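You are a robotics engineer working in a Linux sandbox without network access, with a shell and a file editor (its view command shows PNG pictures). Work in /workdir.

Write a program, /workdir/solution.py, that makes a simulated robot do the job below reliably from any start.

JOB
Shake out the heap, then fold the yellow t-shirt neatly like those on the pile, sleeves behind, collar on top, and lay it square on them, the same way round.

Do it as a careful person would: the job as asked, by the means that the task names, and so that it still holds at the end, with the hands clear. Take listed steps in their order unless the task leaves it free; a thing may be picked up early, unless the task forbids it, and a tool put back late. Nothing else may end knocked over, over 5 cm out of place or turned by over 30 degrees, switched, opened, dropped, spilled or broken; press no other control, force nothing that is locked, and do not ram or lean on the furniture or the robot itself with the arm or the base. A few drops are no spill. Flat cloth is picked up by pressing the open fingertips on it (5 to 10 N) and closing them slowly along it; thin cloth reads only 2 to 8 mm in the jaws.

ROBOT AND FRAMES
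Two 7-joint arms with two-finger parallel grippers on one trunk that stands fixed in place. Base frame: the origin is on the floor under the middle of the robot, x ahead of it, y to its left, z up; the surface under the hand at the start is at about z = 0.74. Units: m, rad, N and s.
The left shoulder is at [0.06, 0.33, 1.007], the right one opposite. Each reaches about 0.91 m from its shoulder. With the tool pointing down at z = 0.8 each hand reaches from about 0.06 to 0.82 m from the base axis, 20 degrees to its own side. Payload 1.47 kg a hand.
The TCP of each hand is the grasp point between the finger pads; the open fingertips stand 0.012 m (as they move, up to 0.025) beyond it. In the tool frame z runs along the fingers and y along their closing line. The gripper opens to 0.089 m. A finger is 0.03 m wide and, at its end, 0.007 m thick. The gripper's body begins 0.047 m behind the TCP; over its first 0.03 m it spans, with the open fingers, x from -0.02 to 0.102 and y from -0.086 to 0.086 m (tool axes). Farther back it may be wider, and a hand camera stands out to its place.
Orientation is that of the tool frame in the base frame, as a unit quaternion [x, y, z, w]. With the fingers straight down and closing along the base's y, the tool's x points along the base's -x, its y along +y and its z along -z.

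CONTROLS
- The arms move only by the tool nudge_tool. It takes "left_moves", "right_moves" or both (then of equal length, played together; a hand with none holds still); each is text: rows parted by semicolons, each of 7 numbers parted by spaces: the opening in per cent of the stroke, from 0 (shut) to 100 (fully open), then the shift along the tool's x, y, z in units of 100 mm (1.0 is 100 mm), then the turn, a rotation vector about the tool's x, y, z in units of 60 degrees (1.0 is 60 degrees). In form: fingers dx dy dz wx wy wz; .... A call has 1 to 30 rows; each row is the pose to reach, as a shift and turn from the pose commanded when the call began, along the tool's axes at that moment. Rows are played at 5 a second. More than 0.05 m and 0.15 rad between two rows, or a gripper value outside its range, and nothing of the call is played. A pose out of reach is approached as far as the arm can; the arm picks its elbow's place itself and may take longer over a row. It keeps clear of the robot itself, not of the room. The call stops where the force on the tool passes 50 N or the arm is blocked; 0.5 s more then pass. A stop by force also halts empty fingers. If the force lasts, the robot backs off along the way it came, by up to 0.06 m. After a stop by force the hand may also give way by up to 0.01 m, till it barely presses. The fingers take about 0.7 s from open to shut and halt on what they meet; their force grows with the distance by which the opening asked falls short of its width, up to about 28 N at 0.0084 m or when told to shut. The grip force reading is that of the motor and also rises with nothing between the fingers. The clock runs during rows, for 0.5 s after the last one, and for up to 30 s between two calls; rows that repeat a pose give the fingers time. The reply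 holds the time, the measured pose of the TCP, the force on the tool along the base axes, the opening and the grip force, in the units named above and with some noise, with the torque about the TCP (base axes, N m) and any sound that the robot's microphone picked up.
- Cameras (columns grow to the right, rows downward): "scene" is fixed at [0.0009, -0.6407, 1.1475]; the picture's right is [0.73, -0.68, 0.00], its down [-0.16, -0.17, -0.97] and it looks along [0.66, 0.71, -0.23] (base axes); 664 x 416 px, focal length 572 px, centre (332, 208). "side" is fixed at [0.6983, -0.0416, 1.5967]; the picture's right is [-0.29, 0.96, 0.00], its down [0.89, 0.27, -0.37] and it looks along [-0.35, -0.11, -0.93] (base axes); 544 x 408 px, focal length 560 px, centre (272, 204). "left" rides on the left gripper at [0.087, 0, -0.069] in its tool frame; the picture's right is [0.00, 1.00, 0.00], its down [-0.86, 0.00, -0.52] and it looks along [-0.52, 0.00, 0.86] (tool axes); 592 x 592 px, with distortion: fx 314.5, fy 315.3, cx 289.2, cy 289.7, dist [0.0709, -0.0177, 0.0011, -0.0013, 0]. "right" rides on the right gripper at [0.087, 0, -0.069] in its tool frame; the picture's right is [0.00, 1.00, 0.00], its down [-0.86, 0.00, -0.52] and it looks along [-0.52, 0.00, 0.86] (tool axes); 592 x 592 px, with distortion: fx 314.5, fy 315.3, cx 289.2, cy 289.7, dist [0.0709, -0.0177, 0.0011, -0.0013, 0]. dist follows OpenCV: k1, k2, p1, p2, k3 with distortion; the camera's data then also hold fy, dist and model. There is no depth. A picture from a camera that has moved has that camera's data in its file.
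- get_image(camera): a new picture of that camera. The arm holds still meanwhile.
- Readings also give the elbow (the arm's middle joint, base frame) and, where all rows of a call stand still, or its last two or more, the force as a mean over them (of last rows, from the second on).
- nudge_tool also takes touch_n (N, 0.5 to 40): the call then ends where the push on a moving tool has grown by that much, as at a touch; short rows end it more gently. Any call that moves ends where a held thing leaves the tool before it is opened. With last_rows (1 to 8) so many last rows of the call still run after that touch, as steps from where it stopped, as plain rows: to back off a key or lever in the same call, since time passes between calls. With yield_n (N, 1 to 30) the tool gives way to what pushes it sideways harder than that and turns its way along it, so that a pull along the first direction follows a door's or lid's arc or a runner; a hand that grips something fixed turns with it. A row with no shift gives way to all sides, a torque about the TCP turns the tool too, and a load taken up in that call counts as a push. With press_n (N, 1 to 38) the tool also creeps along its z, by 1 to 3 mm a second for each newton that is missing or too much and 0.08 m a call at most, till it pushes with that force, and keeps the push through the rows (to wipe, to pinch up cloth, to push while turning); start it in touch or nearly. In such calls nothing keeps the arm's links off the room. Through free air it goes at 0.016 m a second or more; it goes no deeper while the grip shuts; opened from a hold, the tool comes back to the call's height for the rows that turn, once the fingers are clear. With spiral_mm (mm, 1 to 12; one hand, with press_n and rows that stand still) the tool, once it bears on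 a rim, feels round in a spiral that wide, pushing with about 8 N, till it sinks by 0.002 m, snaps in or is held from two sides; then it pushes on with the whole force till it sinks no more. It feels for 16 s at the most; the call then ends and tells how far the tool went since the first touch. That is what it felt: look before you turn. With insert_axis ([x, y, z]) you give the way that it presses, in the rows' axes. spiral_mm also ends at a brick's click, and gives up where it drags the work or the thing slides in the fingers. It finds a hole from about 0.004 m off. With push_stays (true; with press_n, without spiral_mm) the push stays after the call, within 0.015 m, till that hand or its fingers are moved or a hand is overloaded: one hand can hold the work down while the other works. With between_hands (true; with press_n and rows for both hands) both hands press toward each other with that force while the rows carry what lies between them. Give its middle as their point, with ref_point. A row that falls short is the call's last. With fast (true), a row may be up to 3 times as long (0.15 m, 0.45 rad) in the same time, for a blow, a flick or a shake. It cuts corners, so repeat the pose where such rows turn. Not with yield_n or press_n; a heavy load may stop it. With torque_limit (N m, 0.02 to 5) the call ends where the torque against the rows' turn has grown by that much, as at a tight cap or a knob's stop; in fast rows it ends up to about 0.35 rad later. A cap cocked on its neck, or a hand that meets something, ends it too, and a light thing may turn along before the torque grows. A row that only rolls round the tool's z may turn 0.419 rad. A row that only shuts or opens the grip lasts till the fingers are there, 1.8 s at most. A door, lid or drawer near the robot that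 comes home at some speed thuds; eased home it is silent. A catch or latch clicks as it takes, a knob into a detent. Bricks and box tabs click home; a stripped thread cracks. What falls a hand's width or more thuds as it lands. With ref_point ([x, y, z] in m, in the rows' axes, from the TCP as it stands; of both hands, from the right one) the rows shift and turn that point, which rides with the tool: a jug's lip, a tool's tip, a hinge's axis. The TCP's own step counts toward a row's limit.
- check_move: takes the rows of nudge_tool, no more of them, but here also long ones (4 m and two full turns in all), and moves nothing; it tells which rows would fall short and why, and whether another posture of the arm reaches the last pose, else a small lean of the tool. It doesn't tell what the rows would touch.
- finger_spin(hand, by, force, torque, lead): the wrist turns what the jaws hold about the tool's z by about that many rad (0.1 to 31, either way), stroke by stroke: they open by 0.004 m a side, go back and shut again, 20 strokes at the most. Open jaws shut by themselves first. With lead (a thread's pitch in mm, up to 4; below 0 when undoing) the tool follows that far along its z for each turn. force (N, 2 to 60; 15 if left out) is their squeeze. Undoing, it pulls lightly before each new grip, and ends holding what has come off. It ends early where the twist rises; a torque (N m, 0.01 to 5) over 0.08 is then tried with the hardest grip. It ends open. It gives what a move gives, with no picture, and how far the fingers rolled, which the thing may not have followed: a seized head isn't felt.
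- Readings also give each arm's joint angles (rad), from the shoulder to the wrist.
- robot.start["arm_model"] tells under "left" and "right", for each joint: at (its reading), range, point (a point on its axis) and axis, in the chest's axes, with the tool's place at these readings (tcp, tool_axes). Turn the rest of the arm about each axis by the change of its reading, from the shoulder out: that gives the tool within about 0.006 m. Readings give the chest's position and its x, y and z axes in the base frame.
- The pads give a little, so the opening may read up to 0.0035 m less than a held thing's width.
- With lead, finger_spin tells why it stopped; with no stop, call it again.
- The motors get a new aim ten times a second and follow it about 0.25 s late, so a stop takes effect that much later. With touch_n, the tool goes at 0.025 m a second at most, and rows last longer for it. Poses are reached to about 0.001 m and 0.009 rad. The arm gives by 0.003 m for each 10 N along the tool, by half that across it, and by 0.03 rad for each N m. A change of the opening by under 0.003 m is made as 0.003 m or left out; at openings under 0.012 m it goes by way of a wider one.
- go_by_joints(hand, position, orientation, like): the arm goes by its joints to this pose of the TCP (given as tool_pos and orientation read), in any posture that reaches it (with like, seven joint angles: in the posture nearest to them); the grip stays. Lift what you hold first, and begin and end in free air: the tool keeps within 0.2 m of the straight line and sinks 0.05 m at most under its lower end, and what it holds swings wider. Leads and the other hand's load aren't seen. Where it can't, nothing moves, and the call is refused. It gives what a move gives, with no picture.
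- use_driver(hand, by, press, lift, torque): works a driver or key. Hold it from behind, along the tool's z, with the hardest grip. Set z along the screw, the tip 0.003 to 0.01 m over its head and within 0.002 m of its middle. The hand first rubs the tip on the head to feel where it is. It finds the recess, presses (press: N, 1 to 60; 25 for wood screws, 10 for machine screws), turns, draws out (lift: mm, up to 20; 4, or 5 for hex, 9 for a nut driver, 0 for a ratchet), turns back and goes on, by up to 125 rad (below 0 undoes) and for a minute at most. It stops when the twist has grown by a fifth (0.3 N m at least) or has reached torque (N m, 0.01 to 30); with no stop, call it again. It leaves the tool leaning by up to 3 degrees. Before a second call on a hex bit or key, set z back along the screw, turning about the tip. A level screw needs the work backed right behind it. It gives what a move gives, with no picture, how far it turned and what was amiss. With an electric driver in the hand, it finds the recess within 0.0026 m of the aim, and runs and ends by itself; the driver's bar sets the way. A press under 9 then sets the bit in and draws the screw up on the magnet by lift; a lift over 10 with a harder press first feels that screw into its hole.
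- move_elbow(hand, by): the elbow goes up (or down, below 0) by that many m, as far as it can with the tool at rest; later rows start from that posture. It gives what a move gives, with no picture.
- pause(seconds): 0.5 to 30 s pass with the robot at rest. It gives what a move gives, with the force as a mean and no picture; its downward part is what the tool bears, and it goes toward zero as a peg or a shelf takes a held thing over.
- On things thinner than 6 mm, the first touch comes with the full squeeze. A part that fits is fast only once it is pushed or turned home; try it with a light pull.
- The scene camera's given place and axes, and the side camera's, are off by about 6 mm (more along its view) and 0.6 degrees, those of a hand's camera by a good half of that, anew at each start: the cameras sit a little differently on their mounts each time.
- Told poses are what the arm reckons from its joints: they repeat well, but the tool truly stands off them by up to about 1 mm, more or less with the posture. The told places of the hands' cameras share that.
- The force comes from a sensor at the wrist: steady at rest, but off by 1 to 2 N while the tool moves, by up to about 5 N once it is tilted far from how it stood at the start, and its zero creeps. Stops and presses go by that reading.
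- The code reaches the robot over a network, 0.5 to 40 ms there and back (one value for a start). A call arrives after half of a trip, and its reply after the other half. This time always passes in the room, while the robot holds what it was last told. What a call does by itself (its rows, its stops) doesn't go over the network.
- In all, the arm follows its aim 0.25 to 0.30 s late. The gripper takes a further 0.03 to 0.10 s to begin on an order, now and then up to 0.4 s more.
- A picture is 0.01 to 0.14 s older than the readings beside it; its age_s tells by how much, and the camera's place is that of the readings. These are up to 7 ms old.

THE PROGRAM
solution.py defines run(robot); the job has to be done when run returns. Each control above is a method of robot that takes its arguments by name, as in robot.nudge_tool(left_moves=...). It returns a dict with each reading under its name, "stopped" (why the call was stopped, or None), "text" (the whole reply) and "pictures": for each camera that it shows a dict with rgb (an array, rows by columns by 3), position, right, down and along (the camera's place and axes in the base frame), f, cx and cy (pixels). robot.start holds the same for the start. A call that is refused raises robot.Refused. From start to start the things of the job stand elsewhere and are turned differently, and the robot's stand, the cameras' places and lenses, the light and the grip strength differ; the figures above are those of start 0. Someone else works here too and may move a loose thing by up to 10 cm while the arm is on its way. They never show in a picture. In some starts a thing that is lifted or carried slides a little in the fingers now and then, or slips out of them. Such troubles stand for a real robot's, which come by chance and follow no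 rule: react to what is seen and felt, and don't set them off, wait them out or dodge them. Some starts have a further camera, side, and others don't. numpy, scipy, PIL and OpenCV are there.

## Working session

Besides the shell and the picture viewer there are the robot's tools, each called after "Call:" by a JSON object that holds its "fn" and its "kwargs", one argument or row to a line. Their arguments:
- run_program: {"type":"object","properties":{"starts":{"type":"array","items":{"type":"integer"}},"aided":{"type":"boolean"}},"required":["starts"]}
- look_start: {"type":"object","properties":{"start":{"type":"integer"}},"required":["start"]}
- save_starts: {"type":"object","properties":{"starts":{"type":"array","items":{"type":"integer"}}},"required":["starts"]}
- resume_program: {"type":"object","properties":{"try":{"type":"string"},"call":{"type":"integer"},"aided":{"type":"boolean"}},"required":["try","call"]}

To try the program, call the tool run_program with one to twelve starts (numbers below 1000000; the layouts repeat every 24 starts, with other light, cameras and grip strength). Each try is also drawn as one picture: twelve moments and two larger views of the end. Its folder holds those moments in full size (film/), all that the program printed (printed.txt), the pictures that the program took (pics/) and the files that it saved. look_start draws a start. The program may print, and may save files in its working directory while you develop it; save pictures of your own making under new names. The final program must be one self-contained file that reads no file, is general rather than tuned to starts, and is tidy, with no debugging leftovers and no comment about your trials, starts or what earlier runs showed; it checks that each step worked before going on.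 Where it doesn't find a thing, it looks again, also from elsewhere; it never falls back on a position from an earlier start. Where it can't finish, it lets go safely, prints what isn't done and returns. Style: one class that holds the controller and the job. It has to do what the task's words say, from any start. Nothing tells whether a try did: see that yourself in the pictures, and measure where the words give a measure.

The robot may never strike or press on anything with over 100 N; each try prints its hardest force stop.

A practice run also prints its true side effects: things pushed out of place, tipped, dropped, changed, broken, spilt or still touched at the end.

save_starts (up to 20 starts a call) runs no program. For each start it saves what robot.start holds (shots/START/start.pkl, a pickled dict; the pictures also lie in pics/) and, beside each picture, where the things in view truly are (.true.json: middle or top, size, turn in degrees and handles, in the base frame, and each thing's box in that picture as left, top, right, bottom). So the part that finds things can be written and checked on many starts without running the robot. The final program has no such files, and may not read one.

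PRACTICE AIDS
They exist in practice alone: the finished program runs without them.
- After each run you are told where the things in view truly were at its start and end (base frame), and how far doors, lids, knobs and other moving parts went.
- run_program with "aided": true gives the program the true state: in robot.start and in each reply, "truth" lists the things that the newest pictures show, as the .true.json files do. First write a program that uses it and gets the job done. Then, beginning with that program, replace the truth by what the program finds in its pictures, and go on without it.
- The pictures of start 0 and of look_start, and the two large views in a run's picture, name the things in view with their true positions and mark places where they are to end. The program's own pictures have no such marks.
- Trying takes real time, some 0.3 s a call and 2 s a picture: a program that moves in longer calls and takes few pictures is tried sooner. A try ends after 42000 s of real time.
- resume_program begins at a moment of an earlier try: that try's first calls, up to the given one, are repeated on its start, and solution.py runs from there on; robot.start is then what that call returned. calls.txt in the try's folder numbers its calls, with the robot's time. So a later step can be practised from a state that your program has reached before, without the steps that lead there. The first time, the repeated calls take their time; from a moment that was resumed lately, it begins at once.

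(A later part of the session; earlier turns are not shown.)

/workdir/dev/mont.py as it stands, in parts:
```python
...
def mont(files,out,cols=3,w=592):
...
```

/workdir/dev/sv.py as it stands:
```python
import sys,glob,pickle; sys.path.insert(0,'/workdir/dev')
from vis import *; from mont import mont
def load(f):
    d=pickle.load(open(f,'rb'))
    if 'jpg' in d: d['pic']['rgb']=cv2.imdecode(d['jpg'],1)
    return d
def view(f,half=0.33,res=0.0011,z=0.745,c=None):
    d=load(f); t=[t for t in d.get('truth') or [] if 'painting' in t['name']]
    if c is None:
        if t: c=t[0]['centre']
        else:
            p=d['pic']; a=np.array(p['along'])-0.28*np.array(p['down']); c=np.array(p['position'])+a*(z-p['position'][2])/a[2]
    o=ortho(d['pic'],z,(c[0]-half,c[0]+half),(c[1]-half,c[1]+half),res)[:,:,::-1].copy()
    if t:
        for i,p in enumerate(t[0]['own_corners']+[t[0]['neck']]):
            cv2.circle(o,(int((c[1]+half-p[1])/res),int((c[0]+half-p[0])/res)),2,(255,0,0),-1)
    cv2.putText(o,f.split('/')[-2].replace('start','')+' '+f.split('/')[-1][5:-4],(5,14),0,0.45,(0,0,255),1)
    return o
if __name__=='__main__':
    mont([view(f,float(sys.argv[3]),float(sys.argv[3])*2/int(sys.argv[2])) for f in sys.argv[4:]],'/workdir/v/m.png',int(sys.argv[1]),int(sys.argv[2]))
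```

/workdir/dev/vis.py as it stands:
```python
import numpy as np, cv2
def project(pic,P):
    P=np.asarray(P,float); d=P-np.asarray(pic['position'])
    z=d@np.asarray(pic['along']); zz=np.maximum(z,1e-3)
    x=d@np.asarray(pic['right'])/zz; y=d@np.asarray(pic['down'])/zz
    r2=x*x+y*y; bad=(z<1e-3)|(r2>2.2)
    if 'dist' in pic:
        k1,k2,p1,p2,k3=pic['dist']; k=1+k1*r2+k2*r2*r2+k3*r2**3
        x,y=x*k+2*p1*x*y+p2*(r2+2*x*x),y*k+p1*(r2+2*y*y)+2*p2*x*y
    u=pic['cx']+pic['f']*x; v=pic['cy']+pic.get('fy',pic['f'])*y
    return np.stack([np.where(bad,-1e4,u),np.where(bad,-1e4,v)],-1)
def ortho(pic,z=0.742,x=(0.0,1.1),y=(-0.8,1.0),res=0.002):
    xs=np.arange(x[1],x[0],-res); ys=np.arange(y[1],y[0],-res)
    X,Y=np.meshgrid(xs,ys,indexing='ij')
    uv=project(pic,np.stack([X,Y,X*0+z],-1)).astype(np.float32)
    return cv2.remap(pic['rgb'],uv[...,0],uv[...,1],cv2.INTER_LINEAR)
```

Call:
{"fn": "run_program", "kwargs": {
  "starts": [0,1,2,3,4,5,8,9,10,12,13,14],
  "aided": true
}}

```text
start 0: the program ran to its end; ended at 149 s after 74 calls; force stops 0; side effects: none; picture: runs/010_start0/film.png
truly, at the start (base frame, m): yellow painting t-shirt middle [0.581, -0.052, 0.772], its own corners (two of the hem, then the upper outer ends) [[0.66, -0.063, 0.741], [0.587, -0.057, 0.741], [0.551, 0.054, 0.741], [0.621, -0.138, 0.741]], the middle of its top edge [0.503, -0.015, 0.745], 21% lying open; folded yellow t-shirt middle [0.646, -0.321, 0.771], turned -99.0 degrees; folded yellow t-shirt middle [0.656, -0.324, 0.75], turned -101.0 degrees; white wavy ring middle [0.59, -0.567, 0.745], turned -38.0 degrees; white wavy ring middle [0.71, -0.567, 0.745], turned -83.0 degrees; orange wavy ring middle [0.59, -0.692, 0.745], turned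 -97.0 degrees
truly, at the end (base frame, m): yellow painting t-shirt middle [0.659, -0.317, 0.804], its own corners (two of the hem, then the upper outer ends) [[0.699, -0.289, 0.783], [0.673, -0.361, 0.783], [0.7, -0.379, 0.787], [0.754, -0.254, 0.775]], the middle of its top edge [0.712, -0.34, 0.783], 26% lying open; folded yellow t-shirt middle [0.646, -0.321, 0.771], turned -99.0 degrees; folded yellow t-shirt middle [0.656, -0.324, 0.75], turned -101.0 degrees; white wavy ring middle [0.59, -0.567, 0.745], turned -38.0 degrees

start 1: the program ran to its end; ended at 6 s after 6 calls; force stops 0; side effects: none; picture: runs/010_start1/film.png
truly, at the start (base frame, m): yellow painting t-shirt middle [0.463, 0.067, 0.772], its own corners (two of the hem, then the upper outer ends) [[0.542, 0.062, 0.741], [0.469, 0.063, 0.741], [0.426, 0.172, 0.741], [0.508, -0.016, 0.741]], the middle of its top edge [0.382, 0.1, 0.745], 21% lying open; folded yellow t-shirt middle [0.613, -0.133, 0.771], turned -107.0 degrees; folded yellow t-shirt middle [0.623, -0.132, 0.75], turned -109.0 degrees; white wavy ring middle [0.54, -0.367, 0.745], turned -38.0 degrees
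truly, at the end (base frame, m): yellow painting t-shirt middle [0.463, 0.067, 0.772], its own corners (two of the hem, then the upper outer ends) [[0.542, 0.062, 0.741], [0.469, 0.063, 0.741], [0.426, 0.172, 0.741], [0.508, -0.016, 0.741]], the middle of its top edge [0.382, 0.1, 0.745], 21% lying open; white wavy ring middle [0.54, -0.367, 0.745], turned -38.0 degrees; orange wavy ring middle [0.54, -0.492, 0.745], turned -97.0 degrees
ERR AttributeError("'NoneType' object has no attribute 'astype'")

start 2: the program ran to its end; ended at 160 s after 75 calls; force stops 1, the hardest at 69 N; side effects: none; picture: runs/010_start2/film.png
truly, at the start (base frame, m): yellow painting t-shirt middle [0.519, 0.293, 0.772], its own corners (two of the hem, then the upper outer ends) [[0.594, 0.268, 0.741], [0.524, 0.287, 0.741], [0.508, 0.403, 0.741], [0.542, 0.201, 0.741]], the middle of its top edge [0.449, 0.344, 0.745], 21% lying open; folded yellow t-shirt middle [0.654, 0.011, 0.771], turned -114.0 degrees; folded yellow t-shirt middle [0.664, 0.016, 0.75], turned -116.0 degrees
truly, at the end (base frame, m): yellow painting t-shirt middle [0.697, -0.008, 0.794], its own corners (two of the hem, then the upper outer ends) [[0.613, -0.001, 0.783], [0.624, -0.011, 0.798], [0.769, -0.106, 0.747], [0.832, 0.041, 0.741]], the middle of its top edge [0.758, 0.057, 0.783], 30% lying open; folded yellow t-shirt middle [0.657, 0.01, 0.771], turned -114.0 degrees; folded yellow t-shirt middle [0.664, 0.016, 0.75], turned -116.0 degrees; white wavy ring middle [0.54, -0.217, 0.745], turned -38.0 degrees; white wavy ring middle [0.66, -0.217, 0.745], turned -83.0 degrees

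start 3: the program ran to its end; ended at 175 s after 82 calls; force stops 0; side effects: none; picture: runs/010_start3/film.png
truly, at the start (base frame, m): yellow painting t-shirt middle [0.518, 0.137, 0.772], its own corners (two of the hem, then the upper outer ends) [[0.593, 0.109, 0.741], [0.523, 0.131, 0.741], [0.513, 0.247, 0.741], [0.538, 0.044, 0.741]], the middle of its top edge [0.451, 0.191, 0.745], 20% lying open; folded yellow t-shirt middle [0.655, -0.157, 0.771], turned -93.0 degrees
truly, at the end (base frame, m): yellow painting t-shirt middle [0.672, -0.155, 0.804], its own corners (two of the hem, then the upper outer ends) [[0.699, -0.138, 0.783], [0.694, -0.17, 0.785], [0.779, -0.201, 0.791], [0.764, -0.07, 0.778]], the middle of its top edge [0.713, -0.135, 0.799], 25% lying open; folded yellow t-shirt middle [0.655, -0.157, 0.771], turned -93.0 degrees; folded yellow t-shirt middle [0.665, -0.158, 0.75], turned -96.0 degrees; white wavy ring middle [0.59, -0.367, 0.745], turned -38.0 degrees; white wavy ring middle [0.71, -0.367, 0.745], turned -83.0 degrees

start 4: the program ran to its end; ended at 150 s after 74 calls; force stops 0; side effects: none; picture: runs/010_start4/film.png
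truly, at the start (base frame, m): yellow painting t-shirt middle [0.56, 0.101, 0.772], its own corners (two of the hem, then the upper outer ends) [[0.639, 0.108, 0.741], [0.567, 0.097, 0.741], [0.508, 0.198, 0.741], [0.618, 0.026, 0.741]], the middle of its top edge [0.476, 0.121, 0.745], 21% lying open; folded yellow t-shirt middle [0.505, -0.189, 0.771], turned -89.0 degrees; folded yellow t-shirt middle [0.515, -0.185, 0.75], turned -92.0 degrees; white wavy ring middle [0.54, -0.417, 0.745], turned -38.0 degrees
truly, at the end (base frame, m): yellow painting t-shirt middle [0.522, -0.197, 0.801], its own corners (two of the hem, then the upper outer ends) [[0.573, -0.172, 0.783], [0.581, -0.286, 0.748], [0.633, -0.21, 0.79], [0.599, -0.102, 0.775]], the middle of its top edge [0.547, -0.19, 0.786], 28% lying open; folded yellow t-shirt middle [0.505, -0.189, 0.771], turned -89.0 degrees; folded yellow t-shirt middle [0.515, -0.185, 0.75], turned -92.0 degrees; white wavy ring middle [0.54, -0.417, 0.745], turned -38.0 degrees

start 5: the program ran to its end; ended at 169 s after 82 calls; force stops 0; side effects: none; picture: runs/010_start5/film.png
truly, at the start (base frame, m): yellow painting t-shirt middle [0.483, 0.07, 0.772], its own corners (two of the hem, then the upper outer ends) [[0.562, 0.063, 0.741], [0.489, 0.066, 0.741], [0.448, 0.175, 0.741], [0.526, -0.014, 0.741]], the middle of its top edge [0.403, 0.105, 0.745], 21% lying open; folded yellow t-shirt middle [0.713, -0.182, 0.771], turned -107.0 degrees; folded yellow t-shirt middle [0.723, -0.18, 0.75], turned -110.0 degrees; white wavy ring middle [0.54, -0.417, 0.745], turned -38.0 degrees
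truly, at the end (base frame, m): yellow painting t-shirt middle [0.773, -0.139, 0.79], its own corners (two of the hem, then the upper outer ends) [[0.696, -0.178, 0.803], [0.706, -0.179, 0.807], [0.871, -0.122, 0.746], [0.705, -0.102, 0.787]], the middle of its top edge [0.821, -0.082, 0.742], 30% lying open; folded yellow t-shirt middle [0.713, -0.182, 0.771], turned -107.0 degrees; folded yellow t-shirt middle [0.723, -0.18, 0.75], turned -110.0 degrees; white wavy ring middle [0.66, -0.417, 0.745], turned -83.0 degrees; white wavy ring middle [0.54, -0.417, 0.745], turned -38.0 degrees

start 8: the program ran to its end; ended at 156 s after 73 calls; force stops 0; side effects: none; picture: runs/010_start8/film.png
truly, at the start (base frame, m): yellow painting t-shirt middle [0.565, 0.36, 0.772], its own corners (two of the hem, then the upper outer ends) [[0.643, 0.376, 0.741], [0.572, 0.357, 0.741], [0.502, 0.45, 0.741], [0.631, 0.291, 0.741]], the middle of its top edge [0.479, 0.37, 0.745], 20% lying open; folded yellow t-shirt middle [0.538, 0.064, 0.771], turned -69.0 degrees; folded yellow t-shirt middle [0.546, 0.073, 0.75], turned -72.0 degrees; white wavy ring middle [0.59, -0.167, 0.745], turned -38.0 degrees
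truly, at the end (base frame, m): yellow painting t-shirt middle [0.559, 0.072, 0.803], its own corners (two of the hem, then the upper outer ends) [[0.577, 0.138, 0.786], [0.626, -0.001, 0.787], [0.669, 0.072, 0.778], [0.678, 0.09, 0.796]], the middle of its top edge [0.602, 0.077, 0.783], 25% lying open; folded yellow t-shirt middle [0.535, 0.055, 0.771], turned -72.0 degrees; folded yellow t-shirt middle [0.546, 0.071, 0.75], turned -72.0 degrees; white wavy ring middle [0.59, -0.167, 0.745], turned -38.0 degrees

start 9: the program ran to its end; ended at 188 s after 90 calls; force stops 0; side effects: none; picture: runs/010_start9/film.png
truly, at the start (base frame, m): yellow painting t-shirt middle [0.579, -0.049, 0.772], its own corners (two of the hem, then the upper outer ends) [[0.655, -0.027, 0.741], [0.586, -0.051, 0.741], [0.509, 0.037, 0.741], [0.65, -0.112, 0.741]], the middle of its top edge [0.493, -0.045, 0.745], 20% lying open; folded yellow t-shirt middle [0.559, -0.308, 0.771], turned -75.0 degrees; folded yellow t-shirt middle [0.569, -0.295, 0.75], turned -78.0 degrees
truly, at the end (base frame, m): yellow painting t-shirt middle [0.57, -0.307, 0.805], its own corners (two of the hem, then the upper outer ends) [[0.533, -0.243, 0.783], [0.599, -0.298, 0.793], [0.695, -0.33, 0.782], [0.677, -0.271, 0.783]], the middle of its top edge [0.648, -0.303, 0.788], 26% lying open; folded yellow t-shirt middle [0.559, -0.308, 0.771], turned -75.0 degrees; folded yellow t-shirt middle [0.569, -0.295, 0.75], turned -78.0 degrees; white wavy ring middle [0.54, -0.517, 0.745], turned -38.0 degrees

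start 10: the program ran to its end; ended at 122 s after 61 calls; force stops 1, the hardest at 51 N; side effects: none; picture: runs/010_start10/film.png
truly, at the start (base frame, m): yellow painting t-shirt middle [0.463, 0.297, 0.772], its own corners (two of the hem, then the upper outer ends) [[0.54, 0.278, 0.741], [0.469, 0.292, 0.741], [0.446, 0.406, 0.741], [0.493, 0.207, 0.741]], the middle of its top edge [0.39, 0.344, 0.745], 20% lying open; folded yellow t-shirt middle [0.602, 0.001, 0.771], turned -100.0 degrees; folded yellow t-shirt middle [0.612, -0.002, 0.75], turned -102.0 degrees; white wavy ring middle [0.54, -0.218, 0.745], turned -38.0 degrees; white wavy ring middle [0.66, -0.217, 0.745], turned -83.0 degrees
truly, at the end (base frame, m): yellow painting t-shirt middle [0.54, 0.39, 0.747], its own corners (two of the hem, then the upper outer ends) [[0.309, 0.353, 0.747], [0.338, 0.513, 0.751], [0.625, 0.405, 0.758], [0.602, 0.335, 0.754]], the middle of its top edge [0.738, 0.368, 0.742], 58% lying open; orange wavy ring middle [0.54, -0.343, 0.745], turned -97.0 degrees; white wavy ring middle [0.54, -0.218, 0.745], turned -38.0 degrees; basket floor middle [0.605, -0.483, 0.76], turned -90.0 degrees
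ERR TypeError("'NoneType' object is not subscriptable")

start 12: the program ran to its end; ended at 167 s after 82 calls; force stops 0; side effects: none; picture: runs/010_start12/film.png
truly, at the start (base frame, m): yellow painting t-shirt middle [0.63, -0.202, 0.772], its own corners (two of the hem, then the upper outer ends) [[0.706, -0.224, 0.741], [0.635, -0.207, 0.741], [0.617, -0.092, 0.741], [0.656, -0.293, 0.741]], the middle of its top edge [0.559, -0.152, 0.745], 20% lying open; folded yellow t-shirt middle [0.642, -0.446, 0.771], turned -73.0 degrees; folded yellow t-shirt middle [0.651, -0.435, 0.75], turned -75.0 degrees; white wavy ring middle [0.59, -0.667, 0.745], turned -38.0 degrees; white wavy ring middle [0.71, -0.667, 0.745], turned -83.0 degrees
truly, at the end (base frame, m): yellow painting t-shirt middle [0.641, -0.442, 0.802], its own corners (two of the hem, then the upper outer ends) [[0.676, -0.388, 0.783], [0.697, -0.473, 0.785], [0.728, -0.474, 0.789], [0.636, -0.438, 0.789]], the middle of its top edge [0.685, -0.423, 0.783], 25% lying open; folded yellow t-shirt middle [0.642, -0.446, 0.771], turned -73.0 degrees; folded yellow t-shirt middle [0.651, -0.435, 0.75], turned -75.0 degrees; white wavy ring middle [0.59, -0.667, 0.745], turned -38.0 degrees; white wavy ring middle [0.71, -0.667, 0.745], turned -83.0 degrees

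start 13: the program ran to its end; ended at 163 s after 82 calls; force stops 0; side effects: none; picture: runs/010_start13/film.png
truly, at the start (base frame, m): yellow painting t-shirt middle [0.56, -0.118, 0.772], its own corners (two of the hem, then the upper outer ends) [[0.637, -0.099, 0.741], [0.567, -0.121, 0.741], [0.493, -0.031, 0.741], [0.628, -0.184, 0.741]], the middle of its top edge [0.473, -0.112, 0.745], 20% lying open; folded yellow t-shirt middle [0.592, -0.341, 0.771], turned -105.0 degrees; folded yellow t-shirt middle [0.601, -0.34, 0.75], turned -107.0 degrees
truly, at the end (base frame, m): yellow painting t-shirt middle [0.61, -0.337, 0.801], its own corners (two of the hem, then the upper outer ends) [[0.648, -0.321, 0.783], [0.53, -0.314, 0.783], [0.679, -0.436, 0.796], [0.748, -0.31, 0.746]], the middle of its top edge [0.662, -0.338, 0.785], 29% lying open; folded yellow t-shirt middle [0.592, -0.341, 0.771], turned -105.0 degrees; folded yellow t-shirt middle [0.601, -0.34, 0.75], turned -107.0 degrees; white wavy ring middle [0.64, -0.567, 0.745], turned -38.0 degrees

start 14: the program ran to its end; ended at 166 s after 81 calls; force stops 0; side effects: none; picture: runs/010_start14/film.png
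truly, at the start (base frame, m): yellow painting t-shirt middle [0.596, 0.123, 0.772], its own corners (two of the hem, then the upper outer ends) [[0.671, 0.098, 0.741], [0.601, 0.117, 0.741], [0.586, 0.233, 0.741], [0.618, 0.031, 0.741]], the middle of its top edge [0.526, 0.174, 0.745], 21% lying open
truly, at the end (base frame, m): yellow painting t-shirt middle [0.762, -0.154, 0.799], its own corners (two of the hem, then the upper outer ends) [[0.78, -0.098, 0.783], [0.778, -0.163, 0.782], [0.913, -0.157, 0.774], [0.771, -0.021, 0.742]], the middle of its top edge [0.828, -0.141, 0.786], 29% lying open; folded yellow t-shirt middle [0.762, -0.161, 0.771], turned -61.0 degrees; folded yellow t-shirt middle [0.768, -0.157, 0.75], turned -64.0 degrees; white wavy ring middle [0.71, -0.367, 0.745], turned -83.0 degrees; white wavy ring middle [0.59, -0.367, 0.745], turned -38.0 degrees
```

```bash
cd /workdir; cat > dev/st.py <<'E'
# usage: st.py run px cols tagregex starts...
import sys,glob,re; sys.path.insert(0,'/workdir/dev')
from sv import *
run,px,cols,tag=sys.argv[1],int(sys.argv[2]),int(sys.argv[3]),sys.argv[4]
ds=[f'/workdir/runs/{run}_start{n}' for n in sys.argv[5:]] or sorted(glob.glob(f'/workdir/runs/{run}_*'),key=lambda d:int(re.findall(r'\d+$',d)[0]))
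ims=[]
for d in ds:
    for f in sorted(glob.glob(d+'/shot*.pkl')):
        t=f[:-4].split('_')[-1]
        if re.fullmatch(tag,t) and 'scene' not in f and '_side_' not in f:
            half=0.17 if t in('half','end','heap') else 0.28
            q=load(f); c=None
            tr=[t for t in q.get('truth') or [] if 'painting' in t['name']]
            if tr: P=np.array(tr[0]['own_corners']+[tr[0]['neck']]); c=(P.min(0)+P.max(0))/2 if half>0.2 else tr[0]['centre']
            elif q.get('focus') is not None: c=q['focus']
            ims.append(view(f,half,2*half/px,0.795 if t=='end' else 0.745,c))
mont(ims,'/workdir/v/m.png',cols,px)
E
grep -h "layout" runs/010_*/log.txt; tail -qn1 runs/010_*/log.txt | tr '\n' ' '; python3 dev/st.py 010 300 6 'lay1|lay2'
```

```text
  print: layout 0 {'close': 'plain', 'sink': 0.001, 'hem': 'A', 'order': 1, 'taper': 0.0, 'tilt': 0.0, 'catch': 0.028, 'lean': 0.7}
  print: layout 1 {'close': 'press', 'sink': 0.001, 'hem': 'B', 'order': 1, 'taper': 0.0, 'tilt': 0.0, 'catch': 0.028, 'lean': 0.15}
  print: layout 10 {'close': 'plain', 'sink': 0.001, 'hem': 'C', 'order': 1, 'taper': 0.009, 'tilt': 0.6, 'catch': 0.028, 'lean': 0.7}
  print: layout 12 {'close': 'press', 'sink': 0.001, 'hem': 'A', 'order': 1, 'taper': 0.009, 'tilt': 0.6, 'catch': 0.028, 'lean': 0.15}
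  print: layout 13 {'close': 'plain', 'sink': 0.001, 'hem': 'B', 'order': -1, 'taper': 0.009, 'tilt': 0.6, 'catch': 0.028, 'lean': 0.7}
  print: layout 14 {'close': 'press', 'sink': 0.001, 'hem': 'C', 'order': -1, 'taper': 0.009, 'tilt': 0.6, 'catch': 0.028, 'lean': 0.15}
  print: layout 2 {'close': 'plain', 'sink': 0.001, 'hem': 'C', 'order': -1, 'taper': 0.0, 'tilt': 0.0, 'catch': 0.028, 'lean': 0.7}
  print: layout 3 {'close': 'press', 'sink': 0.001, 'hem': 'A', 'order': -1, 'taper': 0.0, 'tilt': 0.0, 'catch': 0.028, 'lean': 0.15}
  print: layout 4 {'close': 'plain', 'sink': 0.001, 'hem': 'B', 'order': 1, 'taper': 0.0, 'tilt': 0.25, 'catch': 0.028, 'lean': 0.15}
  print: layout 5 {'close': 'press', 'sink': 0.001, 'hem': 'C', 'order': 1, 'taper': 0.0, 'tilt': 0.25, 'catch': 0.028, 'lean': 0.7}
  print: layout 8 {'close': 'plain', 'sink': 0.001, 'hem': 'A', 'order': -1, 'taper': 0.009, 'tilt': 0.25, 'catch': 0.028, 'lean': 0.15}
  print: layout 9 {'close': 'press', 'sink': 0.001, 'hem': 'B', 'order': -1, 'taper': 0.009, 'tilt': 0.25, 'catch': 0.028, 'lean': 0.7}
[74 148.6|2418] end [6 6.1|16] end [61 121.6|1438] end [82 166.5|2907] end [82 163.5|2705] end [81 165.7|2753] end [75 159.8|2712] end [82 175.1|2943] end [74 150.3|2111] end [82 169.2|2866] end [73 156.1|2282] end [90 187.9|3170] end 
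```

View /workdir/v/m.png

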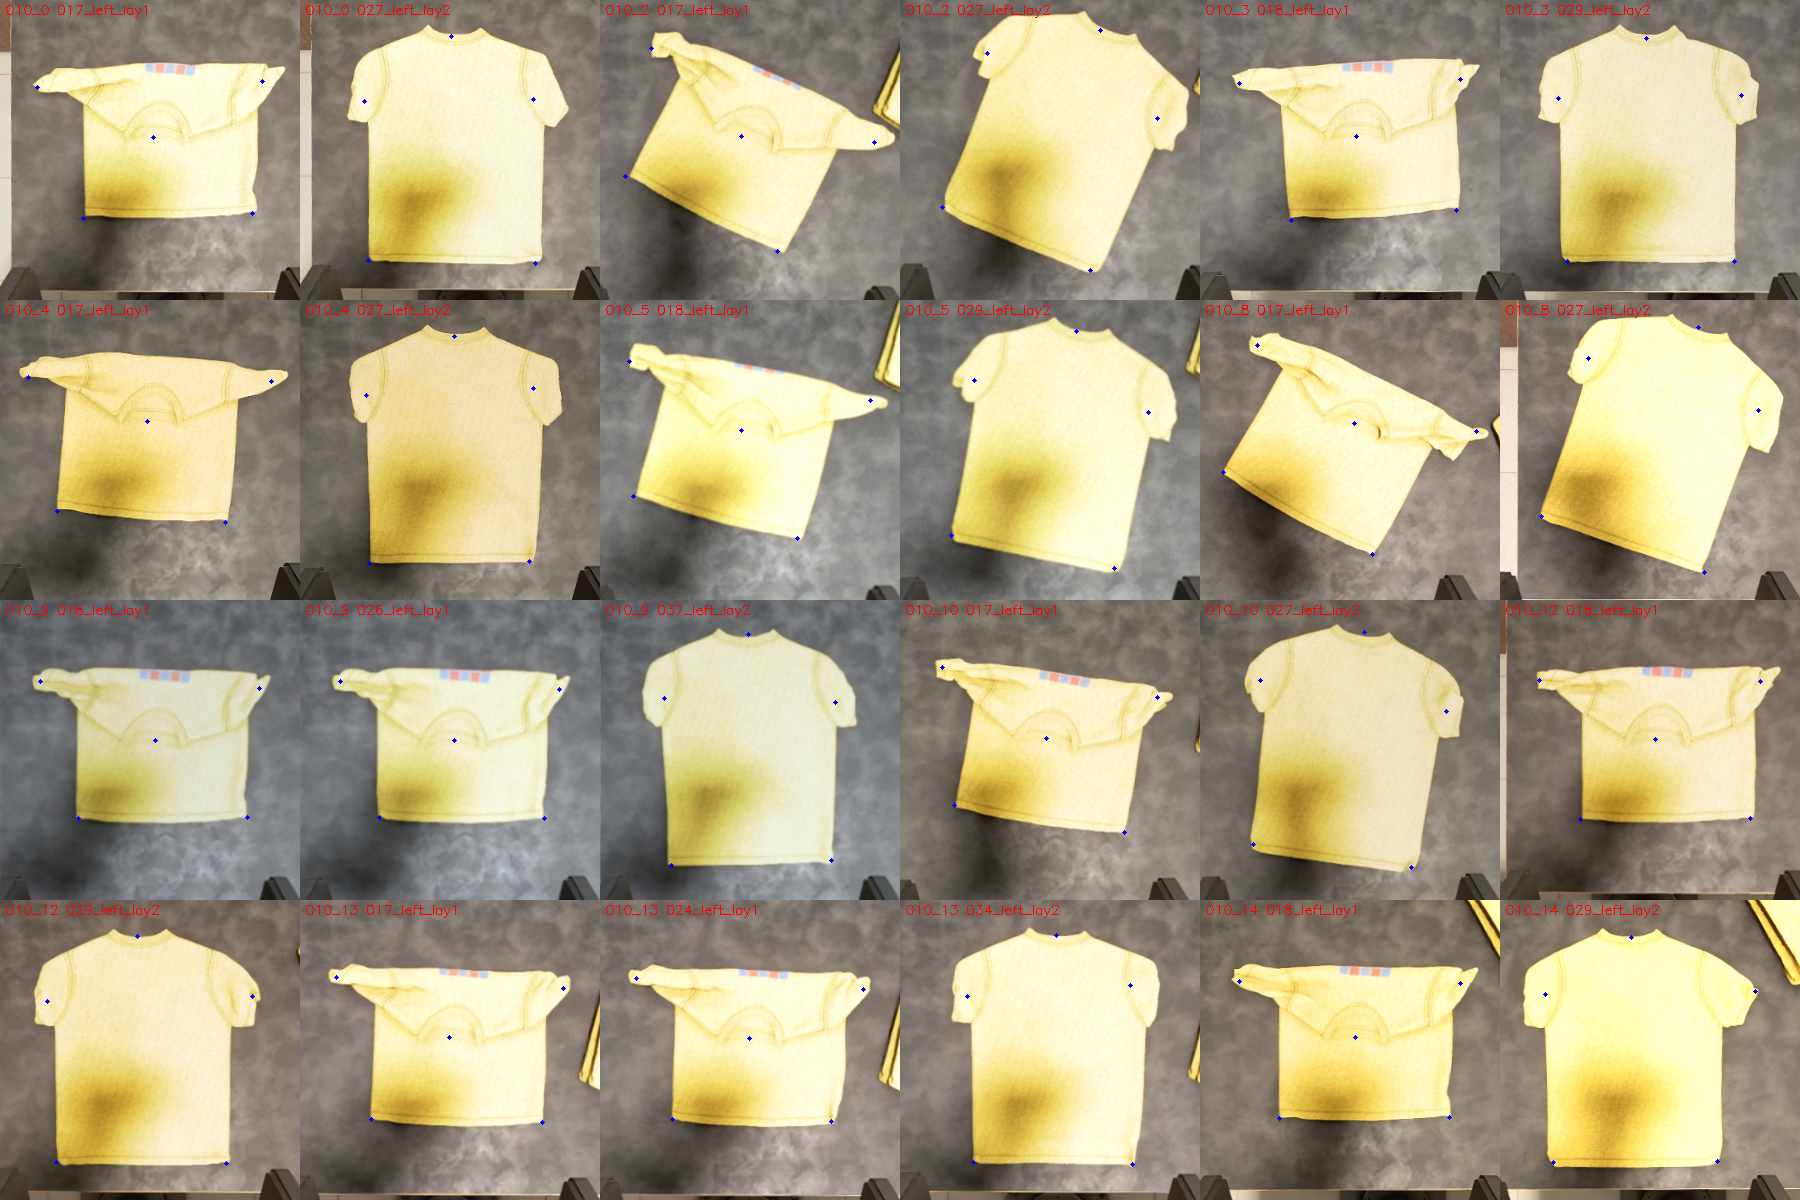

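```bash
cd /workdir; for d in runs/010_*; do echo $d $(stat -c %y $d/solution.py | cut -c12-19) $(stat -c %y $d/log.txt | cut -c12-19) $(stat -c %y $d/film.png | cut -c12-19) $(stat -c %y $d/pics/000_left.png | cut -c12-19); done; python3 dev/st.py 010 240 8 'side-1|side1|half|end' 0 2 3 4 5 8 9 10 12 13 14
```

```text
runs/010_start0 14:36:52 15:17:11 00:00:00 00:00:00
runs/010_start1 14:36:53 14:37:10 00:00:00 00:00:00
runs/010_start10 14:36:27 15:00:25 00:00:00 00:00:00
runs/010_start12 14:36:27 15:24:54 00:00:00 00:00:00
runs/010_start13 14:36:27 15:21:34 00:00:00 00:00:00
runs/010_start14 14:36:53 15:22:47 00:00:00 00:00:00
runs/010_start2 14:36:51 15:22:04 00:00:00 00:00:00
runs/010_start3 14:36:48 15:25:52 00:00:00 00:00:00
runs/010_start4 14:36:27 15:11:38 00:00:00 00:00:00
runs/010_start5 14:36:26 15:24:13 00:00:00 00:00:00
runs/010_start8 14:36:52 15:14:54 00:00:00 00:00:00
runs/010_start9 14:36:27 15:29:18 00:00:00 00:00:00
```

View /workdir/v/m.png

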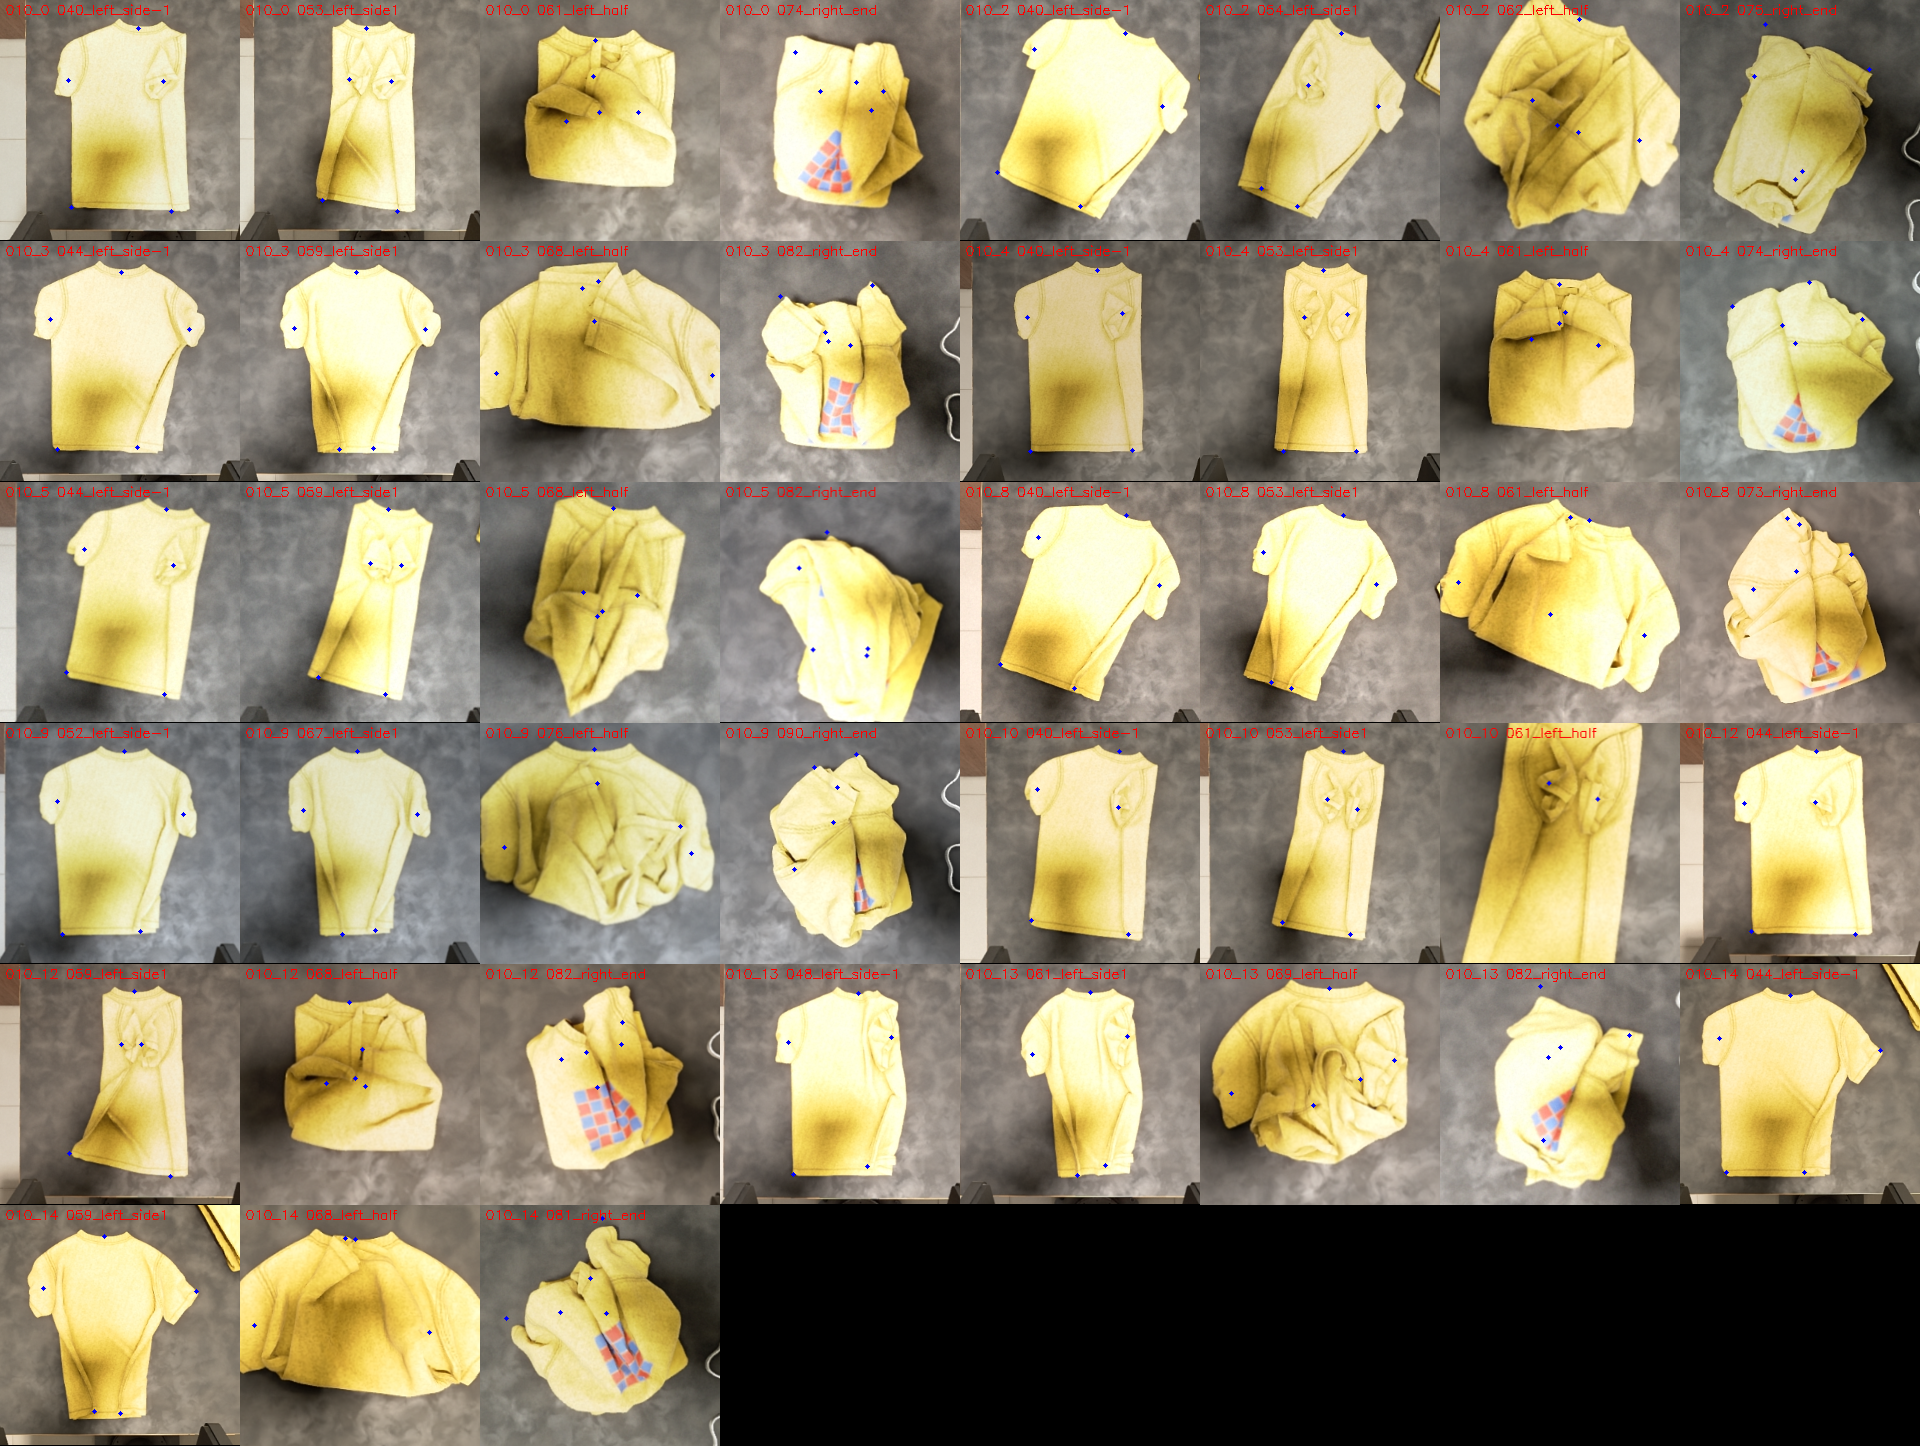

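```bash
cd /workdir; python3 - <<'E'
import sys,glob; sys.path.insert(0,'dev')
from sv import *
ims=[]
for n in (0,4,12):
    d=load(glob.glob(f'runs/010_start{n}/shot*scene_hang.pkl')[0]); p=d['pic']; c=project(p,np.array(d['state']['right_tool_pos'])-[0,0,0.12]).astype(int)
    im=np.pad(p['rgb'][:,:,::-1],((200,200),(200,200),(0,0))); ims.append(cv2.resize(im[c[1]+40:c[1]+360,c[0]+40:c[0]+360],(500,500),interpolation=cv2.INTER_CUBIC))
for n in (0,4,12): ims.append(view(glob.glob(f'runs/010_start{n}/shot*_end.pkl')[0],0.17,0.34/500,0.795))
mont(ims,'v/m.png',3,500)
E
sed -n '28,200p' runs/010_start4/log.txt | cut -c1-210 | grep -v "^\[[0-9]* [0-9.]*|[0-9]*\]   >> *$" | head -70
```

```text
[24 57.4|869]   . nudge 22  L[0.324 0.332 0.773] F[0.4, -0.4, -0.1] g0.0020/28 q(0.4 -0.3 -0.4 3.0 -0.3 0.4 0.2) R[0.323 0.051 0.770] F[-0.1, 0.0, 0.1] g0.0032/5 q(1.0 0.3 -0.1 2.3 0.0 0.5 0.9)
[25 59.0|897]   . nudge 4  L[0.313 0.332 0.824] F[0.1, -0.4, -0.1] g0.0281/0 q(0.3 -0.5 -0.4 3.0 -0.3 0.7 0.2) R[0.313 0.051 0.821] F[-0.2, 0.1, 0.0] g0.0281/0 q(1.1 0.2 -0.1 2.3 0.0 0.7 1.0)
[26 61.2|905]   . nudge 8 {'fast': True} L[0.363 0.189 1.192] F[0.8, 0.3, -0.1] g0.0887/0 q(0.4 -0.8 0.1 2.2 -0.2 1.3 0.5) R[0.360 -0.360 1.099] F[-0.4, -0.1, 0.1] g0.0887/0 q(0.6 -0.7 -0.5 2.2 -0.3 1.6 0.7)
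[27 61.2|906]   pic left lay2 [0.307 0.048 0.751 0.304 0.346 0.747 0.618 0.351 0.748 0.631 0.040 0.741] [0.728 0.188 0.742] 0.91 0.77
  print: namespace(origin=array([0.30401104, 0.18968053]), up=array([ 0.99992057, -0.01260404]), half=np.float64(0.1615), length=np.float64(0.442))
[28 63.7|909]   . nudge 4 {'fast': True} L[0.608 -0.008 0.890] F[-0.1, -0.5, -0.3] g0.0403/0 q(0.4 0.7 0.2 1.3 -0.1 1.2 0.6) R[0.359 -0.360 1.100] F[-0.3, -0.1, 0.0] g0.0887/0 q(0.6 -0.7 -0.5 2.2 -0.3 1.6 0.7)
[29 65.7|931]   . nudge 3  L[0.608 -0.008 0.769] F[0.0, -0.5, 0.7] g0.0403/0 q(0.4 0.8 0.2 1.4 -0.1 0.9 0.6)
[30 67.1|958]   . nudge 4 {'press_n': 7} L[0.608 -0.009 0.768] F[-1.8, 0.4, 7.3] g0.0409/2 q(0.4 0.8 0.1 1.4 -0.2 0.9 0.6)
[31 69.3|998]   . nudge 8  L[0.610 0.006 0.769] F[0.5, -2.2, 7.0] g0.0029/8 q(0.4 0.8 0.1 1.5 -0.1 0.9 0.6)
[32 72.0|1041]   . nudge 10  L[0.609 0.179 0.774] F[-0.2, -1.1, 1.0] g0.0029/8 q(0.2 0.6 0.1 1.8 -0.1 0.7 0.3)
[33 73.6|1063]   . nudge 4  L[0.610 0.187 0.823] F[0.0, -0.4, 0.0] g0.0287/0 q(0.1 0.5 0.1 1.8 -0.1 0.8 0.3)
[34 75.8|1066]   . nudge 4 {'fast': True} L[0.327 0.042 0.890] F[0.1, -0.2, -0.1] g0.0400/0 q(0.4 -0.2 0.4 2.4 0.1 0.9 0.7) R[0.360 -0.359 1.100] F[-0.2, -0.2, 0.1] g0.0887/0 q(0.6 -0.7 -0.5 2.2 -0.3 1.6 0.7)
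[35 77.0|1068]   . nudge 3  L[0.327 0.042 0.770] F[-0.1, -0.4, -0.1] g0.0400/0 q(0.4 0.2 0.4 2.5 -0.1 0.5 0.9)
[36 78.4|1070]   . nudge 4 {'press_n': 7} L[0.326 0.041 0.764] F[-3.0, 1.8, 9.5] g0.0409/1 q(0.4 0.2 0.4 2.5 -0.2 0.5 0.9)
[37 80.6|1073]   . nudge 8  L[0.327 0.057 0.764] F[-1.1, -1.6, 11.8] g0.0000/23 q(0.4 0.1 0.4 2.6 -0.1 0.4 0.9)
[38 84.0|1088]   . nudge 4  L[0.326 0.067 0.809] F[0.2, -0.3, 0.1] g0.0281/0 q(0.4 -0.0 0.4 2.6 0.0 0.6 0.7)
[39 86.0|1091]   . nudge 7 {'fast': True} L[0.363 0.194 1.192] F[0.8, 0.5, -0.2] g0.0884/0 q(0.3 -0.8 0.2 2.2 -0.1 1.2 0.5) R[0.360 -0.360 1.100] F[-0.1, -0.2, -0.2] g0.0887/0 q(0.6 -0.7 -0.5 2.2 -0.3 1.6 0.7)
[40 86.0|1091]   pic left side-1 [0.307 0.108 0.746 0.304 0.346 0.748 0.618 0.351 0.748 0.628 0.131 0.762] [0.728 0.188 0.742] 0.75 0.77
[41 87.8|1094]   . nudge 4 {'fast': True} L[0.645 0.381 0.887] F[0.4, -0.4, -0.5] g0.0400/0 q(0.1 0.5 -0.2 1.6 0.1 1.0 -0.2) R[0.360 -0.360 1.100] F[-0.3, -0.2, 0.0] g0.0887/0 q(0.6 -0.7 -0.5 2.2 -0.3 1.6 0.7)
[42 89.8|1114]   . nudge 3  L[0.645 0.380 0.769] F[0.4, -0.1, 1.1] g0.0400/0 q(0.1 0.7 -0.2 1.7 0.2 0.8 -0.2)
[43 91.3|1138]   . nudge 4 {'press_n': 7} L[0.645 0.380 0.767] F[-1.1, -1.0, 6.7] g0.0409/1 q(0.1 0.7 -0.2 1.7 0.2 0.8 -0.2)
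[44 93.5|1180]   . nudge 8  L[0.647 0.364 0.769] F[-0.6, 1.7, 8.6] g0.0041/7 q(0.1 0.7 -0.2 1.7 0.2 0.8 -0.2)
[45 96.1|1228]   . nudge 10  L[0.643 0.193 0.774] F[-0.1, 0.4, 1.5] g0.0035/5 q(0.4 0.7 -0.1 1.7 0.1 0.8 0.1)
[46 97.8|1261]   . nudge 4  L[0.643 0.184 0.824] F[0.3, -0.4, -0.1] g0.0284/0 q(0.4 0.6 -0.2 1.6 0.1 0.9 0.2)
[47 100.1|1268]   . nudge 4 {'fast': True} L[0.326 0.347 0.891] F[0.3, -0.4, 0.1] g0.0400/0 q(0.2 -0.7 -0.3 2.8 -0.2 1.0 0.1) R[0.360 -0.360 1.099] F[-0.3, -0.1, -0.1] g0.0887/0 q(0.6 -0.7 -0.5 2.2 -0.3 1.6 0.7
[48 101.3|1270]   . nudge 3  L[0.325 0.348 0.771] F[0.1, -0.4, 0.1] g0.0400/0 q(0.2 -0.2 -0.4 3.0 -0.2 0.4 0.1)
[49 102.7|1273]   . nudge 4 {'press_n': 7} L[0.325 0.348 0.764] F[-3.0, -0.2, 9.5] g0.0403/2 q(0.2 -0.2 -0.4 3.0 -0.2 0.4 0.1)
[50 104.9|1277]   . nudge 8  L[0.326 0.332 0.764] F[-1.6, 3.5, 13.1] g0.0000/23 q(0.3 -0.2 -0.3 3.0 -0.2 0.4 0.1)
[51 107.5|1297]   . nudge 4  L[0.325 0.322 0.809] F[0.3, -0.3, 0.0] g0.0281/0 q(0.3 -0.4 -0.3 3.0 -0.2 0.6 0.2)
[52 109.5|1300]   . nudge 7 {'fast': True} L[0.364 0.191 1.193] F[1.1, 0.1, 0.1] g0.0887/0 q(0.3 -0.8 0.2 2.2 -0.1 1.3 0.5) R[0.359 -0.360 1.099] F[-0.3, -0.2, -0.2] g0.0887/0 q(0.6 -0.7 -0.5 2.2 -0.3 1.6 0.6)
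[53 109.5|1301]   pic left side1 [0.307 0.108 0.747 0.308 0.279 0.746 0.621 0.229 0.762 0.628 0.129 0.762] [0.730 0.185 0.742] 0.57 0.78
  print: namespace(origin=array([0.30707578, 0.19280879]), up=array([ 0.99959223, -0.02855461]), half=np.float64(0.10250000000000001), length=np.float64(0.443))
[54 111.6|1304]   . nudge 5 {'fast': True} L[0.307 0.192 0.893] F[0.2, -0.3, -0.1] g0.0400/0 q(0.8 -0.7 -0.3 2.8 -0.3 0.9 -0.8) R[0.359 -0.361 1.099] F[-0.1, -0.3, -0.2] g0.0887/0 q(0.6 -0.7 -0.5 2.2 -0.3 1.6 0
[55 112.8|1307]   . nudge 3  L[0.308 0.193 0.773] F[0.2, -0.3, 0.1] g0.0400/0 q(0.8 -0.2 -0.3 3.0 -0.4 0.3 -0.8)
[56 114.2|1323]   . nudge 4 {'press_n': 7} L[0.309 0.193 0.766] F[-0.9, 0.4, 7.6] g0.0403/2 q(0.8 -0.2 -0.3 3.0 -0.4 0.3 -0.8)
[57 116.4|1363]   . nudge 8  L[0.327 0.191 0.766] F[0.1, -1.5, 4.9] g0.0032/7 q(0.8 -0.1 -0.3 2.9 -0.3 0.2 -0.8)
[58 120.8|1447]   . nudge 18  L[0.720 0.182 0.782] F[0.2, -0.2, 0.0] g0.0032/7 q(0.5 0.9 -0.3 1.3 0.3 0.9 -1.5)
[59 122.3|1479]   . nudge 4  L[0.727 0.181 0.833] F[0.2, -0.3, -0.3] g0.0281/0 q(0.5 0.8 -0.3 1.3 0.3 1.0 -1.5)
[60 124.8|1488]   . nudge 9 {'fast': True} L[0.534 0.185 1.103] F[0.7, 0.4, 0.0] g0.0887/0 q(1.0 -0.3 -0.5 2.0 -0.4 1.0 0.5) R[0.359 -0.361 1.099] F[-0.2, -0.2, 0.5] g0.0887/0 q(0.6 -0.7 -0.5 2.2 -0.3 1.6 0.6)
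[61 124.8|1489]   pic left half [0.691 0.177 0.755 0.675 0.186 0.763 0.652 0.226 0.755 0.644 0.130 0.752] [0.730 0.185 0.742] 0.27 0.791
  print: namespace(origin=array([0.52596581, 0.18556848]), up=array([ 0.99987129, -0.0160437 ]), half=np.float64(0.10350000000000001), length=np.float64(0.223))
[62 126.5|1492]   . nudge 4 {'fast': True} L[0.524 0.185 0.901] F[0.5, -0.2, 0.2] g0.0484/0 q(0.8 -0.0 -0.4 2.3 -0.1 0.6 2.0) R[0.360 -0.360 1.099] F[-0.4, -0.2, 0.2] g0.0887/0 q(0.6 -0.7 -0.5 2.2 -0.3 1.6 0.6)
[63 127.7|1498]   . nudge 3  L[0.525 0.185 0.782] F[0.8, -0.2, 0.1] g0.0484/0 q(0.7 0.3 -0.4 2.4 0.1 0.2 1.8)
[64 129.1|1518]   . nudge 4 {'press_n': 7} L[0.527 0.185 0.770] F[0.0, 0.3, 1.7] g0.0487/0 q(0.7 0.3 -0.4 2.4 0.2 0.2 1.8)
[65 131.3|1558]   . nudge 8  L[0.549 0.184 0.767] F[-2.0, 0.2, 7.0] g0.0043/8 q(0.7 0.4 -0.3 2.3 0.2 0.2 1.7)
[66 134.3|1615]   . nudge 12  L[0.702 0.184 1.085] F[0.6, -0.3, -0.8] g0.0043/8 q(0.4 0.7 -0.3 0.8 0.2 1.6 1.7)
[67 139.3|1722]   . nudge 21  L[0.608 -0.141 1.054] F[0.5, -0.2, -0.8] g0.0043/8 q(0.6 0.7 0.2 1.0 -0.1 1.2 -0.4)
[68 141.1|1805]   . nudge 6  L[0.595 -0.187 1.050] F[0.5, -0.2, -0.5] g0.0043/8 q(0.7 0.8 0.2 0.8 -0.2 1.2 -0.7)
[69 141.1|1807]   pic scene hang [0.580 -0.175 0.795 0.595 -0.283 0.811 0.650 -0.229 0.808 0.602 -0.109 0.792] [0.543 -0.195 0.841] 0.14 1.048
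[70 144.5|2020]   . nudge 14  L[0.406 -0.193 0.823] F[1.0, -0.4, 0.2] g0.0043/8 q(0.9 0.6 0.2 1.6 -0.3 0.8 -0.4)
[71 146.1|2095]   . nudge 4  L[0.401 -0.193 0.873] F[0.2, 0.0, -0.4] g0.0264/0 q(0.9 0.6 0.2 1.6 -0.3 0.9 -0.4)
[72 148.7|2105]   . nudge 9 {'fast': True} L[0.359 0.741 1.107] F[0.0, -0.1, -0.3] g0.0884/0 q(-0.1 0.2 -1.0 1.5 0.2 1.5 -0.7)
[73 150.3|2110]   . nudge 5 {'fast': True} R[0.427 -0.194 1.097] F[-0.5, -0.2, 0.3] g0.0887/0 q(0.8 -0.6 -0.3 2.3 -0.4 1.1 0.7)
[74 150.3|2111]   pic right end [0.573 -0.172 0.783 0.581 -0.286 0.748 0.633 -0.210 0.790 0.599 -0.102 0.775] [0.547 -0.190 0.786] 0.28 0.835
[74 150.3|2111] endTraceback (most recent call last):
  File "<stdin>", line 6, in <module>
cv2.error: OpenCV(4.12.0) /io/opencv/modules/imgproc/src/resize.cpp:4208: error: (-215:Assertion failed) !ssize.empty() in function 'resize'
```

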